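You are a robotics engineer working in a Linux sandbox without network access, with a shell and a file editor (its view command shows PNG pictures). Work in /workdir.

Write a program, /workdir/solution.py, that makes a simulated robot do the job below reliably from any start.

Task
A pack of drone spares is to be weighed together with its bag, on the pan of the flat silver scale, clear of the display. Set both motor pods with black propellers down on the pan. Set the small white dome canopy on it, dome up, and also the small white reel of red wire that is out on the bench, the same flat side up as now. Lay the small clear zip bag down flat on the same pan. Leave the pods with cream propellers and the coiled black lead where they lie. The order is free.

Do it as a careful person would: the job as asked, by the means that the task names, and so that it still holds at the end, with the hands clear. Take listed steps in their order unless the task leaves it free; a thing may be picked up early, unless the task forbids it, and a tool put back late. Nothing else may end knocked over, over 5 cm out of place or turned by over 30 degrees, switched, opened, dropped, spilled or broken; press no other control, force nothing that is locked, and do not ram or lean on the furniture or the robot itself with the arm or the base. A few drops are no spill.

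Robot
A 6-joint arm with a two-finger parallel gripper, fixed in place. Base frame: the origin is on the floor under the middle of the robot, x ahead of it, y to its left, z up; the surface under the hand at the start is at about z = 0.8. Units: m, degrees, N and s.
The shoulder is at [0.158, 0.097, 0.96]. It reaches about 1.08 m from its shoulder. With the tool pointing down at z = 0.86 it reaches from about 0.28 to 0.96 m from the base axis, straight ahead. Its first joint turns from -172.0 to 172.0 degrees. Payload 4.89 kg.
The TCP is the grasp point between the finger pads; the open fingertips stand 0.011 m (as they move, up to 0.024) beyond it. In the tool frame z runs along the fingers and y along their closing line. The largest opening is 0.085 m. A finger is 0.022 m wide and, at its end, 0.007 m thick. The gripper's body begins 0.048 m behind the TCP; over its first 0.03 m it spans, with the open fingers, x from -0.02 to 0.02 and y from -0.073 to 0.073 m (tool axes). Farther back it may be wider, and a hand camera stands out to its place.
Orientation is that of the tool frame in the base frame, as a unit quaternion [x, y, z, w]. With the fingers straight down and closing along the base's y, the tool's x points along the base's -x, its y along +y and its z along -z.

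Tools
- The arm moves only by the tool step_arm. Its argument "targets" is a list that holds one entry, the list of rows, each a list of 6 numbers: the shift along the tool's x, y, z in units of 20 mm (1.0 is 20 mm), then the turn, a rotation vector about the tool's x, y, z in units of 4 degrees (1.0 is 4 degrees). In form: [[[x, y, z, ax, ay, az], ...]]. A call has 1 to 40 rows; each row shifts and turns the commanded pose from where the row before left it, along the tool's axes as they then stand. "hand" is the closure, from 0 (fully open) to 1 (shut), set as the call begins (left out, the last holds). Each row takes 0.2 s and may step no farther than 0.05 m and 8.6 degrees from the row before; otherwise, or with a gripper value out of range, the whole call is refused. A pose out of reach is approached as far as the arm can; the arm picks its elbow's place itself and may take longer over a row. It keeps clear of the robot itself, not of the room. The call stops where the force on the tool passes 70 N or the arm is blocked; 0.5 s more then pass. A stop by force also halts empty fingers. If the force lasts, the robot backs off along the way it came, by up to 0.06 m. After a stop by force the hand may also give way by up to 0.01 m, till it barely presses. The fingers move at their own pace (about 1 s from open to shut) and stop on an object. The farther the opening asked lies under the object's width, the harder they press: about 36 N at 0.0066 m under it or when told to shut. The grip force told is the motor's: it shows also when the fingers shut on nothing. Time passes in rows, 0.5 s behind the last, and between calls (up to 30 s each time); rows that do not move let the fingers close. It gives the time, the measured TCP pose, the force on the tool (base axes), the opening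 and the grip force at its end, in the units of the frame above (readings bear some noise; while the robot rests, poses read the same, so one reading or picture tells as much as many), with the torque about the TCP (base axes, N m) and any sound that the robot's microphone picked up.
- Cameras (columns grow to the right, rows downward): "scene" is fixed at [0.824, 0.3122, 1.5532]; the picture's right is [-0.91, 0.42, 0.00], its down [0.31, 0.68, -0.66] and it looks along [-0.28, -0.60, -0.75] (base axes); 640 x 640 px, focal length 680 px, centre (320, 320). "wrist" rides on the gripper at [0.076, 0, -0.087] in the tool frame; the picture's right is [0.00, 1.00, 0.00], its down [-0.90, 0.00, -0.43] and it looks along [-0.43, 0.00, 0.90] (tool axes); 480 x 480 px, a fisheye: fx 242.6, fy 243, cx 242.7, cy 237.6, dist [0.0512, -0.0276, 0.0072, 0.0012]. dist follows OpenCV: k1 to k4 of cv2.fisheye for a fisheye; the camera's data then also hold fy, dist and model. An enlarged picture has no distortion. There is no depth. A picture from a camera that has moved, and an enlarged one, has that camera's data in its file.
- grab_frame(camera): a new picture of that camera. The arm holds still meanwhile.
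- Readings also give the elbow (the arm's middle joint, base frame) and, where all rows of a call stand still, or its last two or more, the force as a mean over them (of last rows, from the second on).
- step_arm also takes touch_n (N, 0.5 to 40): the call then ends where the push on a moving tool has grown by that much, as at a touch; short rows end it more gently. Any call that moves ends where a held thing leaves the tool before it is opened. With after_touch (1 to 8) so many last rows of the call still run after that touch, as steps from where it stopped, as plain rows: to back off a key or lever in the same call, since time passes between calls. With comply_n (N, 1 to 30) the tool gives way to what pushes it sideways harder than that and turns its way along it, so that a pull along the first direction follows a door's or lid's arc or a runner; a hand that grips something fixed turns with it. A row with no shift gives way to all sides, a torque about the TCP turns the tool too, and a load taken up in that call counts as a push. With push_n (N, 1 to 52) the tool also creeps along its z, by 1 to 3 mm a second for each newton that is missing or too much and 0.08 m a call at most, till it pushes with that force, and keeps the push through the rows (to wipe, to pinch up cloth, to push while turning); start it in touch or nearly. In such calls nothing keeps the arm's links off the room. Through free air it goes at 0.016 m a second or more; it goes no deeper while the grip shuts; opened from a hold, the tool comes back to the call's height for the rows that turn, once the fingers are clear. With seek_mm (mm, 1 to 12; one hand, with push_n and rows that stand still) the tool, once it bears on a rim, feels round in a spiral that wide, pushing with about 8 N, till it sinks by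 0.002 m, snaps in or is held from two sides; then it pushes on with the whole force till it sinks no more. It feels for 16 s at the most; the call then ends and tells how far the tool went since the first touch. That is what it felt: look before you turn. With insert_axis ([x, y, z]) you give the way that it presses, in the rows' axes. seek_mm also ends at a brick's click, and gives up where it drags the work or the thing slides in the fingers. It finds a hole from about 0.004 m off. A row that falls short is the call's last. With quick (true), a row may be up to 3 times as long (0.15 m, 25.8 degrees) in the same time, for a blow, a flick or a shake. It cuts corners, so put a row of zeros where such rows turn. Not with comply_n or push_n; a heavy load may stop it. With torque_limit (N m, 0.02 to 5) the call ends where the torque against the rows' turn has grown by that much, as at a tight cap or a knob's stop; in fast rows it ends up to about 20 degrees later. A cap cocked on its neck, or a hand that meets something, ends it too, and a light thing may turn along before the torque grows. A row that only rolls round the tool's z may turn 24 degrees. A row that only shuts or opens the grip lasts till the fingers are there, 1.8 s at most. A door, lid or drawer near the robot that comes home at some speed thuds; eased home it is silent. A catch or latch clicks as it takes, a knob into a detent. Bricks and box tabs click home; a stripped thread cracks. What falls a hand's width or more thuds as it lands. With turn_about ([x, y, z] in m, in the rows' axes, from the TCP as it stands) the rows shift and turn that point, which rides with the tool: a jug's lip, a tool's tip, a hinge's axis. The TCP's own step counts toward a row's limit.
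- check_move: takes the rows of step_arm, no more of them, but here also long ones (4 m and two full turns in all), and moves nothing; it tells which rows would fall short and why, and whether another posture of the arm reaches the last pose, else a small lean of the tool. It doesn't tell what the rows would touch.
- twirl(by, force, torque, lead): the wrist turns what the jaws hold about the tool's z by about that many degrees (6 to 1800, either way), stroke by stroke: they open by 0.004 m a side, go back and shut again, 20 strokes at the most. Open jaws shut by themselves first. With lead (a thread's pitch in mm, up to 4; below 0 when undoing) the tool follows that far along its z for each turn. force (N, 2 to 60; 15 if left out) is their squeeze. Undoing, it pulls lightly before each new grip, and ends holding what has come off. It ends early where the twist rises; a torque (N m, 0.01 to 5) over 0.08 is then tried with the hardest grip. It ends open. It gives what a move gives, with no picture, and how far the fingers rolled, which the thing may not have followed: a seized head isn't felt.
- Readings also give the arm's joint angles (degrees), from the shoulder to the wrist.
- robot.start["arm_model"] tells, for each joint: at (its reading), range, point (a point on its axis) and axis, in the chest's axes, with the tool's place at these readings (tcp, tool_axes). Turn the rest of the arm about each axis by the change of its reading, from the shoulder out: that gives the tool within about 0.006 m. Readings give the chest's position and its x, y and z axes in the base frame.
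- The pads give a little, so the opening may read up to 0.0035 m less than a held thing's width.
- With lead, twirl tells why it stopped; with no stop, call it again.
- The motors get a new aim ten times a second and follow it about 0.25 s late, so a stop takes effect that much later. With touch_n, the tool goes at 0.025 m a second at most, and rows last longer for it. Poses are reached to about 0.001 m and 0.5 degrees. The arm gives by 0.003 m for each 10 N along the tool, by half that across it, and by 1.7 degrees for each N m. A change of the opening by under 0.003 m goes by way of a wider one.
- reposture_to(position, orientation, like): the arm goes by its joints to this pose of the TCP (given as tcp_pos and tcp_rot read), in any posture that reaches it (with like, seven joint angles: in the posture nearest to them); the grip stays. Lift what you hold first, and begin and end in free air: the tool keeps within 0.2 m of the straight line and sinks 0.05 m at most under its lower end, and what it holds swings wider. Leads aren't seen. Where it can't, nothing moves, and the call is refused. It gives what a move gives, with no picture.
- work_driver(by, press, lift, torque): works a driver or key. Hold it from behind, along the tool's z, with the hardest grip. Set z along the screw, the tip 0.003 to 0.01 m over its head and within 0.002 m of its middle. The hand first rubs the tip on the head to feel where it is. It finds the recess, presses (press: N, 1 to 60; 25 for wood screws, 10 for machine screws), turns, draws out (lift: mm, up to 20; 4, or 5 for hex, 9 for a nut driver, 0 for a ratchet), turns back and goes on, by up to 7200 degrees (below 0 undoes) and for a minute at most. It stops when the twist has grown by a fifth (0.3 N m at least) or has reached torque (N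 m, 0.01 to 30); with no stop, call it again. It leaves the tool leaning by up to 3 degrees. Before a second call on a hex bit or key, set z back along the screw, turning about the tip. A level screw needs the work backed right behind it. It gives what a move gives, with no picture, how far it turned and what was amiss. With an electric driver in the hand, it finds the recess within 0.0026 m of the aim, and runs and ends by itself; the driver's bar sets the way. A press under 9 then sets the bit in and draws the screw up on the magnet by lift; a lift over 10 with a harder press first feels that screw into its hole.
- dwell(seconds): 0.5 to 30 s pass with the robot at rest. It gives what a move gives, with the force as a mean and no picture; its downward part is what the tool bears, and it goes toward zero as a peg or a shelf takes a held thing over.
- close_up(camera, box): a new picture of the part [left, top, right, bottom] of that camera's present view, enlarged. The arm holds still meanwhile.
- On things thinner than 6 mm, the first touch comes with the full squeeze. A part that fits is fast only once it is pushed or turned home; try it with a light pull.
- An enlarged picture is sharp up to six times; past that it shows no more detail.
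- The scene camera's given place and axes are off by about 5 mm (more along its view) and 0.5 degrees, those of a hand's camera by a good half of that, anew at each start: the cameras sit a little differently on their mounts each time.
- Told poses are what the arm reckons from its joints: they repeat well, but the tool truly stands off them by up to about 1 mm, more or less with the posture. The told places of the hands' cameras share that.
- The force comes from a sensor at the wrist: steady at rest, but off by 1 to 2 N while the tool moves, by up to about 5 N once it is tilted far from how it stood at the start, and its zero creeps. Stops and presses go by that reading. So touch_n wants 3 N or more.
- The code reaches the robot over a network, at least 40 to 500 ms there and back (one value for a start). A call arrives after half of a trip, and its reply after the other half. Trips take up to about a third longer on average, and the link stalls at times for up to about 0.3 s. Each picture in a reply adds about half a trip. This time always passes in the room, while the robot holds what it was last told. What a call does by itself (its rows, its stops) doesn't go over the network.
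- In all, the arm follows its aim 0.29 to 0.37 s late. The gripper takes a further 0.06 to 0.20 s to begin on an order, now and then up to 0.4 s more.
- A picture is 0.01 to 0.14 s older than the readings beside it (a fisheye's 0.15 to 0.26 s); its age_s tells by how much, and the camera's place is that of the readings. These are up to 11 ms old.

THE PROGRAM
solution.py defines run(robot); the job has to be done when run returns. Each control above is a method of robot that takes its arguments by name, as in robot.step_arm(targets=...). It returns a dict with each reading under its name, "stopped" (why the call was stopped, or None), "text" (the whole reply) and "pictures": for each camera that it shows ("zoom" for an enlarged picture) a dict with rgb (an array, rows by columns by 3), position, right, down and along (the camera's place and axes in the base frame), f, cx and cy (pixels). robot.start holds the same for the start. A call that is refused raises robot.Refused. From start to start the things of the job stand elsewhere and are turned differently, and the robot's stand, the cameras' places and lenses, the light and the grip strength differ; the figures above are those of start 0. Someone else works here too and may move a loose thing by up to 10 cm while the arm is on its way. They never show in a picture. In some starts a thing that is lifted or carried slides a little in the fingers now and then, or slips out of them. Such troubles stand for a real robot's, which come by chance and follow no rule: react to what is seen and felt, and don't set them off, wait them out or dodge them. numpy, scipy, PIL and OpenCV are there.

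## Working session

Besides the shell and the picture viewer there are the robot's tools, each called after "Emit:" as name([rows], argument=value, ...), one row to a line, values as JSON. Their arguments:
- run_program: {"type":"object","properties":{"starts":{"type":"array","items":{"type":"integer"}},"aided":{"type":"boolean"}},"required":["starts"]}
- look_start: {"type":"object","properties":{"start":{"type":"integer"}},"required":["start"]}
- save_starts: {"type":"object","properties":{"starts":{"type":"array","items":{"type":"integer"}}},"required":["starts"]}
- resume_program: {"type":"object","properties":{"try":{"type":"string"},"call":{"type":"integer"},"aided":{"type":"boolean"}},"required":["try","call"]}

Start 0 reads:
time_s: 0.0
tcp_pos: [0.5365, -0.2886, 1.036]
tcp_rot: [0.0, 1.0, 0.0, 0.0]
ft_force: [0.0, 0.0, 0.0]
torque: [0.0, 0.0, 0.0]
finger_gap: 0.0853
grip_force: 0.1
joint angles: [-45.1, 8.4, 0.0, 96.7, 105.1, 90.0, -45.1]
elbow: [0.109, -0.0391, 1.3799]
chest position: [-0.0, 0.0001, 0.96]
chest axes: [[1.0, 0.0, 0.0], [0.0, 1.0, 0.0], [0.0, 0.0, 1.0]]
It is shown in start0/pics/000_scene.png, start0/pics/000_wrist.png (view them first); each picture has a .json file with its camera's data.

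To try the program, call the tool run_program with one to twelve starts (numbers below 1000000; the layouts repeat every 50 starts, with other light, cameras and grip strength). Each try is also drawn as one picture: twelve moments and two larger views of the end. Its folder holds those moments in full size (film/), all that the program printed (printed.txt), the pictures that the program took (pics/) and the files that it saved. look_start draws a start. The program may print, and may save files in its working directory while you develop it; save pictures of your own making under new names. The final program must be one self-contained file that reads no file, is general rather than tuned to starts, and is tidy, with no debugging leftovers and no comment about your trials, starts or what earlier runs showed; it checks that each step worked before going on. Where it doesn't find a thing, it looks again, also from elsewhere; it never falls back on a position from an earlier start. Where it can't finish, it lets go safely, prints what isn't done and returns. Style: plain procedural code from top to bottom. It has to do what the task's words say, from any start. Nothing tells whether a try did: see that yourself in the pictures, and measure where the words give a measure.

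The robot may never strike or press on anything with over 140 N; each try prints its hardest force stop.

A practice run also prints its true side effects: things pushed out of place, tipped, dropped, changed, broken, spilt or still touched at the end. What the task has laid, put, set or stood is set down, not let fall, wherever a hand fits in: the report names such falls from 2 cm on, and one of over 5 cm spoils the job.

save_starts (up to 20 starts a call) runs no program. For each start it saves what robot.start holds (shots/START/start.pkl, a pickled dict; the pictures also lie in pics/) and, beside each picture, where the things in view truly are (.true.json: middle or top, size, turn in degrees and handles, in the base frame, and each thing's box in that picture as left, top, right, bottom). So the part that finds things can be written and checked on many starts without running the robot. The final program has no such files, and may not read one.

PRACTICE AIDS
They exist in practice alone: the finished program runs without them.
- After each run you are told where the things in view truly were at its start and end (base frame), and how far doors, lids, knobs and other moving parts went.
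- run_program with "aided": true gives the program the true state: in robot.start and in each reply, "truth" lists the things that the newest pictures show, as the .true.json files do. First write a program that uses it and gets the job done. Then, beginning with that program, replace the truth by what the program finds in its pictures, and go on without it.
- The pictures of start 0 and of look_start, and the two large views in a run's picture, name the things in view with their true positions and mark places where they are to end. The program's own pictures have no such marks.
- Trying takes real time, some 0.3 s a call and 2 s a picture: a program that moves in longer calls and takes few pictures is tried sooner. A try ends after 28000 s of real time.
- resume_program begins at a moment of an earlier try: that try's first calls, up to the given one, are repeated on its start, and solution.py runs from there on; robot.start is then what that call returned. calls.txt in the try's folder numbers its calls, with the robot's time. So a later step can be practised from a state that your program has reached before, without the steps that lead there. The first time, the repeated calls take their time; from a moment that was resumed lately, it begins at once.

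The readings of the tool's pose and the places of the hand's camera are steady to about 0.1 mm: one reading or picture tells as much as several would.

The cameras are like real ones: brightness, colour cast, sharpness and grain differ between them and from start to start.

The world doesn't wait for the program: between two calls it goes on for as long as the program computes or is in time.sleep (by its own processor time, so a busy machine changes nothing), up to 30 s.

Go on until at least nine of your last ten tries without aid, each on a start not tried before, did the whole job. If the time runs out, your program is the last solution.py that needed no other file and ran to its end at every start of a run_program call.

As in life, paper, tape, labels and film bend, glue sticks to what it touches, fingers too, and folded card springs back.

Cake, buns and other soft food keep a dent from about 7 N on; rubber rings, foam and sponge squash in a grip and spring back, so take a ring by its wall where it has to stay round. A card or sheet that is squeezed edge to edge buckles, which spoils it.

```bash
cd /workdir; ls -laR . | head -50; cat start0/pics/*.json; nproc; free -g; python3 -c "import cv2, scipy, numpy; print(cv2.__version__, scipy.__version__, numpy.__version__)"; pip list 2>/dev/null
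```

```text
.:
total 16
drwxr-xr-x  4 agent agent 4096 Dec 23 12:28 .
drwxr-xr-x 22 root  root  4096 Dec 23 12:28 ..
drwxr-xr-x  2 agent agent 4096 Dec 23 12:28 pics
drwxr-xr-x  3 agent agent 4096 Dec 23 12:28 start0

./pics:
total 8
drwxr-xr-x 2 agent agent 4096 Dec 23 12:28 .
drwxr-xr-x 4 agent agent 4096 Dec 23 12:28 ..

./start0:
total 12
drwxr-xr-x 3 agent agent 4096 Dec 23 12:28 .
drwxr-xr-x 4 agent agent 4096 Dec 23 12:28 ..
drwxr-xr-x 2 agent agent 4096 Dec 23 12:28 pics

./start0/pics:
total 952
drwxr-xr-x 2 agent agent   4096 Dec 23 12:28 .
drwxr-xr-x 3 agent agent   4096 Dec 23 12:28 ..
-rw-r--r-- 1 agent agent    197 Jan  1  1970 000_scene.json
-rw-r--r-- 1 agent agent 645781 Jan  1  1970 000_scene.png
-rw-r--r-- 1 agent agent    272 Jan  1  1970 000_wrist.json
-rw-r--r-- 1 agent agent 308215 Jan  1  1970 000_wrist.png
{"position": [0.824, 0.3122, 1.5532], "right": [-0.9095, 0.4157, 0.0], "down": [0.3113, 0.6811, -0.6627], "along": [-0.2755, -0.6028, -0.7488], "f": 680.1, "cx": 320.0, "cy": 320.0, "age_s": 0.071}{"position": [0.4611, -0.2874, 1.1223], "right": [-0.0005, 1.0, 0.0003], "down": [0.9025, 0.0003, 0.4307], "along": [0.4307, 0.0005, -0.9025], "f": 242.6, "cx": 242.7, "cy": 237.6, "fy": 243.0, "dist": [0.0512, -0.0276, 0.0072, 0.0012], "model": "fisheye", "age_s": 0.198}2
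               total        used        free      shared  buff/cache   available
Mem:               3           0           3           0           0           3
Swap:              0           0           0
4.12.0 1.16.1 2.3.5
```

View /workdir/start0/pics/000_scene.png

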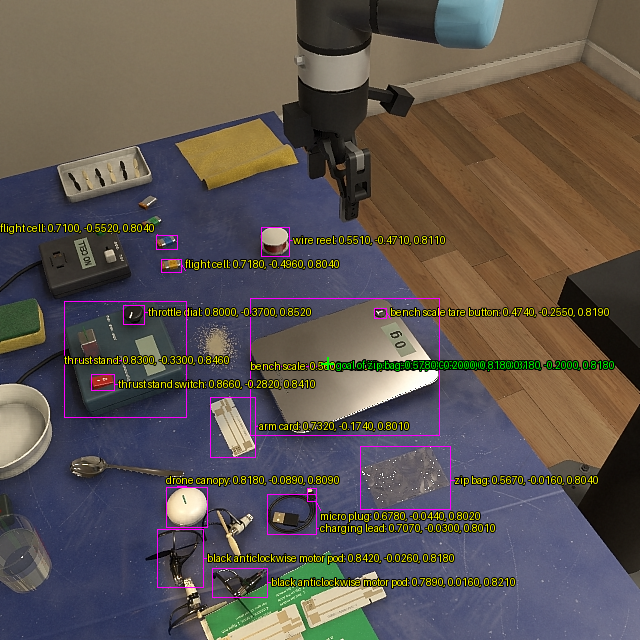

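View /workdir/start0/pics/000_wrist.png

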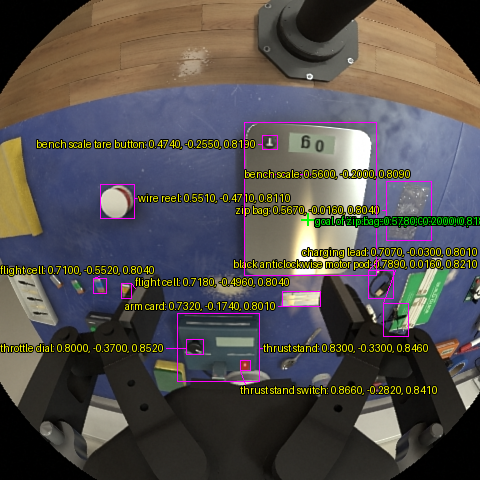

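Emit:
save_starts(starts=[0,1,2,3,4,5,6,7,8,9,10,11,12,13,14,15,16,17,18,19])

```text
shots/0: start.pkl, pics/000_scene.true.json, pics/000_wrist.true.json
shots/1: start.pkl, pics/000_scene.true.json, pics/000_wrist.true.json
shots/2: start.pkl, pics/000_scene.true.json, pics/000_wrist.true.json
shots/3: start.pkl, pics/000_scene.true.json, pics/000_wrist.true.json
shots/4: start.pkl, pics/000_scene.true.json, pics/000_wrist.true.json
shots/5: start.pkl, pics/000_scene.true.json, pics/000_wrist.true.json
shots/6: start.pkl, pics/000_scene.true.json, pics/000_wrist.true.json
shots/7: start.pkl, pics/000_scene.true.json, pics/000_wrist.true.json
shots/8: start.pkl, pics/000_scene.true.json, pics/000_wrist.true.json
shots/9: start.pkl, pics/000_scene.true.json, pics/000_wrist.true.json
shots/10: start.pkl, pics/000_scene.true.json, pics/000_wrist.true.json
shots/11: start.pkl, pics/000_scene.true.json, pics/000_wrist.true.json
shots/12: start.pkl, pics/000_scene.true.json, pics/000_wrist.true.json
shots/13: start.pkl, pics/000_scene.true.json, pics/000_wrist.true.json
shots/14: start.pkl, pics/000_scene.true.json, pics/000_wrist.true.json
shots/15: start.pkl, pics/000_scene.true.json, pics/000_wrist.true.json
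shots/16: start.pkl, pics/000_scene.true.json, pics/000_wrist.true.json
shots/17: start.pkl, pics/000_scene.true.json, pics/000_wrist.true.json
shots/18: start.pkl, pics/000_scene.true.json, pics/000_wrist.true.json
shots/19: start.pkl, pics/000_scene.true.json, pics/000_wrist.true.json
```

```bash
cd /workdir; ls -R shots/0; cat shots/0/pics/000_scene.true.json; echo; cat shots/0/pics/000_wrist.true.json | head -c 1500; python3 -c "
import pickle
s=pickle.load(open('shots/0/start.pkl','rb'))
for k,v in s.items():
    if k=='pictures':
        for c,p in v.items(): print(c,{a:(b if a!='rgb' else b.shape) for a,b in p.items()})
    else: print(k,v)
"
```

```text
shots/0:
pics
start.pkl

shots/0/pics:
000_scene.json
000_scene.png
000_scene.true.json
000_wrist.json
000_wrist.png
000_wrist.true.json
{"time_s": 0.0, "things": [{"name": "black anticlockwise motor pod", "centre": [0.842, -0.026, 0.818], "size": [0.041, 0.058, 0.046], "yaw": 178.0, "tilt": 95, "foot_top_z": [0.78, 0.855], "box": [157, 529, 203, 587]}, {"name": "bench scale pan", "top": [0.578, -0.2, 0.818], "size": [0.146, 0.14], "yaw": -90.0}, {"name": "black anticlockwise motor pod", "centre": [0.789, 0.016, 0.821], "size": [0.043, 0.042, 0.046], "yaw": 87.0, "tilt": 91, "foot_top_z": [0.797, 0.844], "box": [212, 568, 267, 597]}, {"name": "drone canopy", "centre": [0.818, -0.089, 0.809], "size": [0.047, 0.045, 0.018], "yaw": -90.0, "tilt": 0, "foot_top_z": [0.8, 0.819], "box": [166, 487, 207, 527]}, {"name": "wire reel", "centre": [0.551, -0.471, 0.811], "size": [0.044, 0.044, 0.022], "yaw": 58.0, "tilt": 0, "foot_top_z": [0.8, 0.822], "box": [261, 227, 289, 256]}, {"name": "zip bag", "centre": [0.567, -0.016, 0.804], "corners": [[0.615, 0.008, 0.805], [0.522, 0.017, 0.805], [0.516, -0.041, 0.806], [0.61, -0.05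, 0.804]], "top_z": 0.808, "own_corners": [[0.522, 0.017, 0.805], [0.516, -0.041, 0.806], [0.61, -0.05, 0.804], [0.615, 0.008, 0.805]], "lies_open": 1.0, "box": [360, 446, 450, 509]}, {"name": "bench scale tare button", "centre": [0.474, -0.255, 0.819], "handles": [[0.474, -0.255, 0.821]], "moves": "slides", "axis": [0.0, 0.0, -1.0], "now": -0.0, "shut_open": [0.0, 0.002], "box": [374, 308, 386, 318]}, {"name": "bench scale", "centre": [0.56, -0.2, 0.809], "size": [0.17, 0.22, 0.018], "yaw": -90.0, "tilt": 0, "foot_top_z": [0.8, 0.818], "box": [250, 298, 439, 435]}, {"name": "arm card", "centre": [0.732, -0.174, 0.801], "size": [0.088, 0.002, 0.03], "yaw": -88.0, "tilt": 90, "foot_top_z": [0.8, 0.802], "box": [210, 397, 255, 457]}, {"name": "throttle dial", "centre": [0.8, -0.37, 0.852], "handles": [[0.8, -0.37, 0.855]], "moves": "turns", "axis": [0.0, 0.0, -1.0], "pivot": [0.8, -0.37, 0.84], "now": 0.0, "shut_open": [0.0, 120.0], "box": [123, 305, 144, 324]}, {"name": "flight cell", "centre": [0.718, -0.496, 0.804], "size": [0.03, 0.017, 0.008], "yaw": -7.0, "tilt": 0, "foot_top_z": [0.8, 0.808], "box": [161, 259, 181, 272]}, {"name": "thrust stand", "centre": [0.83, -0.33, 0.846], "size": [0.14, 0.13, 0.092], "yaw": -90.0, "tilt": 0, "foot_top_z": [0.8, 0.892], "box": [64, 301, 186, 417]}, {"name": "micro plug", "centre": [0.678, -0.044, 0.802], "size": [0.015, 0.007, 0.003], "yaw": -93.0, "tilt": 0, "foot_top_z": [0.8, 0.803], "box": [307, 488, 316, 501]}, {"name": "thrust stand switch", "centre": [0.866, -0.282, 0.841], "handles": [[0.866, -0.282, 0.845]], "moves": "turns", "axis": [0.0, 1.0, 0.0], "pivot": [0.866, -0.282, 0.841], "now": 0.0, "shut_open": [0.0, 24.0], "box": [91, 374, 114, 390]}, {"name": "charging lead", "centre": [0.707, -0.03, 0.801], "corners": [[0.736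, -0.028, 0.802], [0.704, -0.008, 0.802], [0.678, -0.037, 0.801], [0.714, -0.055, 0.802]], "top_z": 0.802, "box": [267, 494, 316, 534]}, {"name": "flight cell", "centre": [0.71, -0.552, 0.804], "size": [0.03, 0.017, 0.008], "yaw": 6.0, "tilt": 0, "foot_top_z": [0.8, 0.808], "box": [156, 235, 177, 249]}]}
{"time_s": 0.0, "things": [{"name": "black anticlockwise motor pod", "centre": [0.842, -0.026, 0.818], "size": [0.041, 0.058, 0.046], "yaw": 178.0, "tilt": 95, "foot_top_z": [0.78, 0.855]}, {"name": "bench scale pan", "top": [0.578, -0.2, 0.818], "size": [0.146, 0.14], "yaw": -90.0}, {"name": "black anticlockwise motor pod", "centre": [0.789, 0.016, 0.821], "size": [0.043, 0.042, 0.046], "yaw": 87.0, "tilt": 91, "foot_top_z": [0.797, 0.844], "box": [383, 303, 408, 336]}, {"name": "drone canopy", "centre": [0.818, -0.089, 0.809], "size": [0.047, 0.045, 0.018], "yaw": -90.0, "tilt": 0, "foot_top_z": [0.8, 0.819]}, {"name": "wire reel", "centre": [0.551, -0.471, 0.811], "size": [0.044, 0.044, 0.022], "yaw": 58.0, "tilt": 0, "foot_top_z": [0.8, 0.822], "box": [100, 184, 134, 218]}, {"name": "zip bag", "centre": [0.567, -0.016, 0.804], "corners": [[0.615, 0.008, 0.805], [0.522, 0.017, 0.805], [0.516, -0.041, 0.806], [0.61, -0.05, 0.804]], "top_z": 0.808, "own_corners": [[0.522, 0.017, 0.805], [0.516, -0.041, 0.806], [0.61, -0.05, 0.804], [0.615, 0.008, 0.805]], "lies_open": 1.0, "box": [386, 181, 431, 240]}, {"name": "bench scale tare button", "centre": [0.474, -0.255, 0.819], "handles": [[0.474, -0.255, 0.821]], "moves": "slides", "axis": [0.0, 0.0, -1.0], "now": -0.0, "shut_open": [0.0, 0.002], "box": [262, 135, 277, 149]}, {"name": "bench scale", "centre": [0.56, -0.2, 0.809], "size": [0.17, 0.22, 0.018], "yaw": -90.0, "tilt": 0, "foot_top_z": [0.8, 0.818], "box": [244, 122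, 37stopped None
text time_s: 0.0
tcp_pos: [0.5365, -0.2886, 1.036]
tcp_rot: [0.0, 1.0, 0.0, 0.0]
ft_force: [0.0, 0.0, 0.0]
torque: [0.0, 0.0, 0.0]
finger_gap: 0.0853
grip_force: 0.1
joint angles: [-45.1, 8.4, 0.0, 96.7, 105.1, 90.0, -45.1]
elbow: [0.109, -0.0391, 1.3799]
chest position: [-0.0, 0.0001, 0.96]
chest axes: [[1.0, 0.0, 0.0], [0.0, 1.0, 0.0], [0.0, 0.0, 1.0]]
time_s 0.0
tcp_pos [0.5365, -0.2886, 1.036]
tcp_rot [0.0, 1.0, 0.0, 0.0]
ft_force [0.0, 0.0, 0.0]
torque [0.0, 0.0, 0.0]
finger_gap 0.0853
grip_force 0.1
joint angles [-45.1, 8.4, 0.0, 96.7, 105.1, 90.0, -45.1]
elbow [0.109, -0.0391, 1.3799]
chest position [-0.0, 0.0001, 0.96]
chest axes [[1.0, 0.0, 0.0], [0.0, 1.0, 0.0], [0.0, 0.0, 1.0]]
scene {'position': array([0.824 , 0.3122, 1.5532]), 'right': array([-0.9095,  0.4157,  0.    ]), 'down': array([ 0.3113,  0.6811, -0.6627]), 'along': array([-0.2755, -0.6028, -0.7488]), 'f': 680.1, 'cx': 320.0, 'cy': 320.0, 'age_s': 0.071, 'rgb': (640, 640, 3)}
wrist {'position': array([ 0.4611, -0.2874,  1.1223]), 'right': array([-5.e-04,  1.e+00,  3.e-04]), 'down': array([9.025e-01, 3.000e-04, 4.307e-01]), 'along': array([ 4.307e-01,  5.000e-04, -9.025e-01]), 'f': 242.6, 'cx': 242.7, 'cy': 237.6, 'fy': 243.0, 'dist': array([ 0.0512, -0.0276,  0.0072,  0.0012]), 'model': 'fisheye', 'age_s': 0.198, 'rgb': (480, 480, 3)}
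arm_model {'at': [-45.11, 8.43, 0.0, 96.71, 105.14, 90.02, -45.07], 'range': [[-170.0, 170.0], [-95.0, 112.0], [0.0, 0.0], [2.0, 164.0], [-66.0, 273.0], [-170.0, 170.0], [-175.0, 175.0]], 'point': [[0.06, 0.0, 0.0], [0.1578, 0.0974, 0.0], [0.1578, 0.0974, 0.0], [0.109, -0.0392, 0.4204], [0.376, -0.3073, 0.318], [0.466, -0.2177, 0.318], [0.5365, -0.2886, 0.218]], 'axis': [[0.0, 0.0, 1.0], [0.7085, 0.7057, 0.0], [0.0, 0.0, 0.0], [0.7085, 0.7057, 0.0], [-0.7085, -0.7057, 0.0], [-0.7057, 0.7085, 0.0], [-0.0002, -0.0002, -1.0]], 'slides': [False, False, False, False, False, False, False], 'tcp': [0.5365, -0.2886, 0.076], 'tool_axes': [[-1.0, 0.0007, 0.0002], [0.0007, 1.0, -0.0002], [-0.0002, -0.0002, -1.0]]}
```

Emit:
save_starts(starts=[20,21,22,23,24,25,26,27,28,29,30,31,32,33,34,35,36,37,38,39])

```text
shots/20: start.pkl, pics/000_scene.true.json, pics/000_wrist.true.json
shots/21: start.pkl, pics/000_scene.true.json, pics/000_wrist.true.json
shots/22: start.pkl, pics/000_scene.true.json, pics/000_wrist.true.json
shots/23: start.pkl, pics/000_scene.true.json, pics/000_wrist.true.json
shots/24: start.pkl, pics/000_scene.true.json, pics/000_wrist.true.json
shots/25: start.pkl, pics/000_scene.true.json, pics/000_wrist.true.json
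shots/26: start.pkl, pics/000_scene.true.json, pics/000_wrist.true.json
shots/27: start.pkl, pics/000_scene.true.json, pics/000_wrist.true.json
shots/28: start.pkl, pics/000_scene.true.json, pics/000_wrist.true.json
shots/29: start.pkl, pics/000_scene.true.json, pics/000_wrist.true.json
shots/30: start.pkl, pics/000_scene.true.json, pics/000_wrist.true.json
shots/31: start.pkl, pics/000_scene.true.json, pics/000_wrist.true.json
shots/32: start.pkl, pics/000_scene.true.json, pics/000_wrist.true.json
shots/33: start.pkl, pics/000_scene.true.json, pics/000_wrist.true.json
shots/34: start.pkl, pics/000_scene.true.json, pics/000_wrist.true.json
shots/35: start.pkl, pics/000_scene.true.json, pics/000_wrist.true.json
shots/36: start.pkl, pics/000_scene.true.json, pics/000_wrist.true.json
shots/37: start.pkl, pics/000_scene.true.json, pics/000_wrist.true.json
shots/38: start.pkl, pics/000_scene.true.json, pics/000_wrist.true.json
shots/39: start.pkl, pics/000_scene.true.json, pics/000_wrist.true.json
```

```bash
cd /workdir; mkdir -p v; cat > mont.py <<'E'
import sys,cv2,numpy as np
def mont(files,out,cols=3,size=None):
    ims=[cv2.imread(f) if isinstance(f,str) else f for f in files]
    if size: ims=[cv2.resize(i,(size,size),interpolation=cv2.INTER_AREA if i.shape[0]>size else cv2.INTER_CUBIC) for i in ims]
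    h=max(i.shape[0] for i in ims);w=max(i.shape[1] for i in ims)
    rows=(len(ims)+cols-1)//cols
    M=np.zeros((rows*h,cols*w,3),np.uint8)
    for k,i in enumerate(ims): M[k//cols*h:k//cols*h+i.shape[0],k%cols*w:k%cols*w+i.shape[1]]=i
    cv2.imwrite(out,M)
if __name__=='__main__':
    mont(sys.argv[4:],sys.argv[1],int(sys.argv[2]),int(sys.argv[3]) or None)
E
python3 mont.py v/a.png 3 0 shots/{0,1,2,3,4,5}/pics/000_scene.png; python3 mont.py v/b.png 3 0 shots/{6,7,8,9,10,11}/pics/000_scene.png
```

```text
(no output)
```

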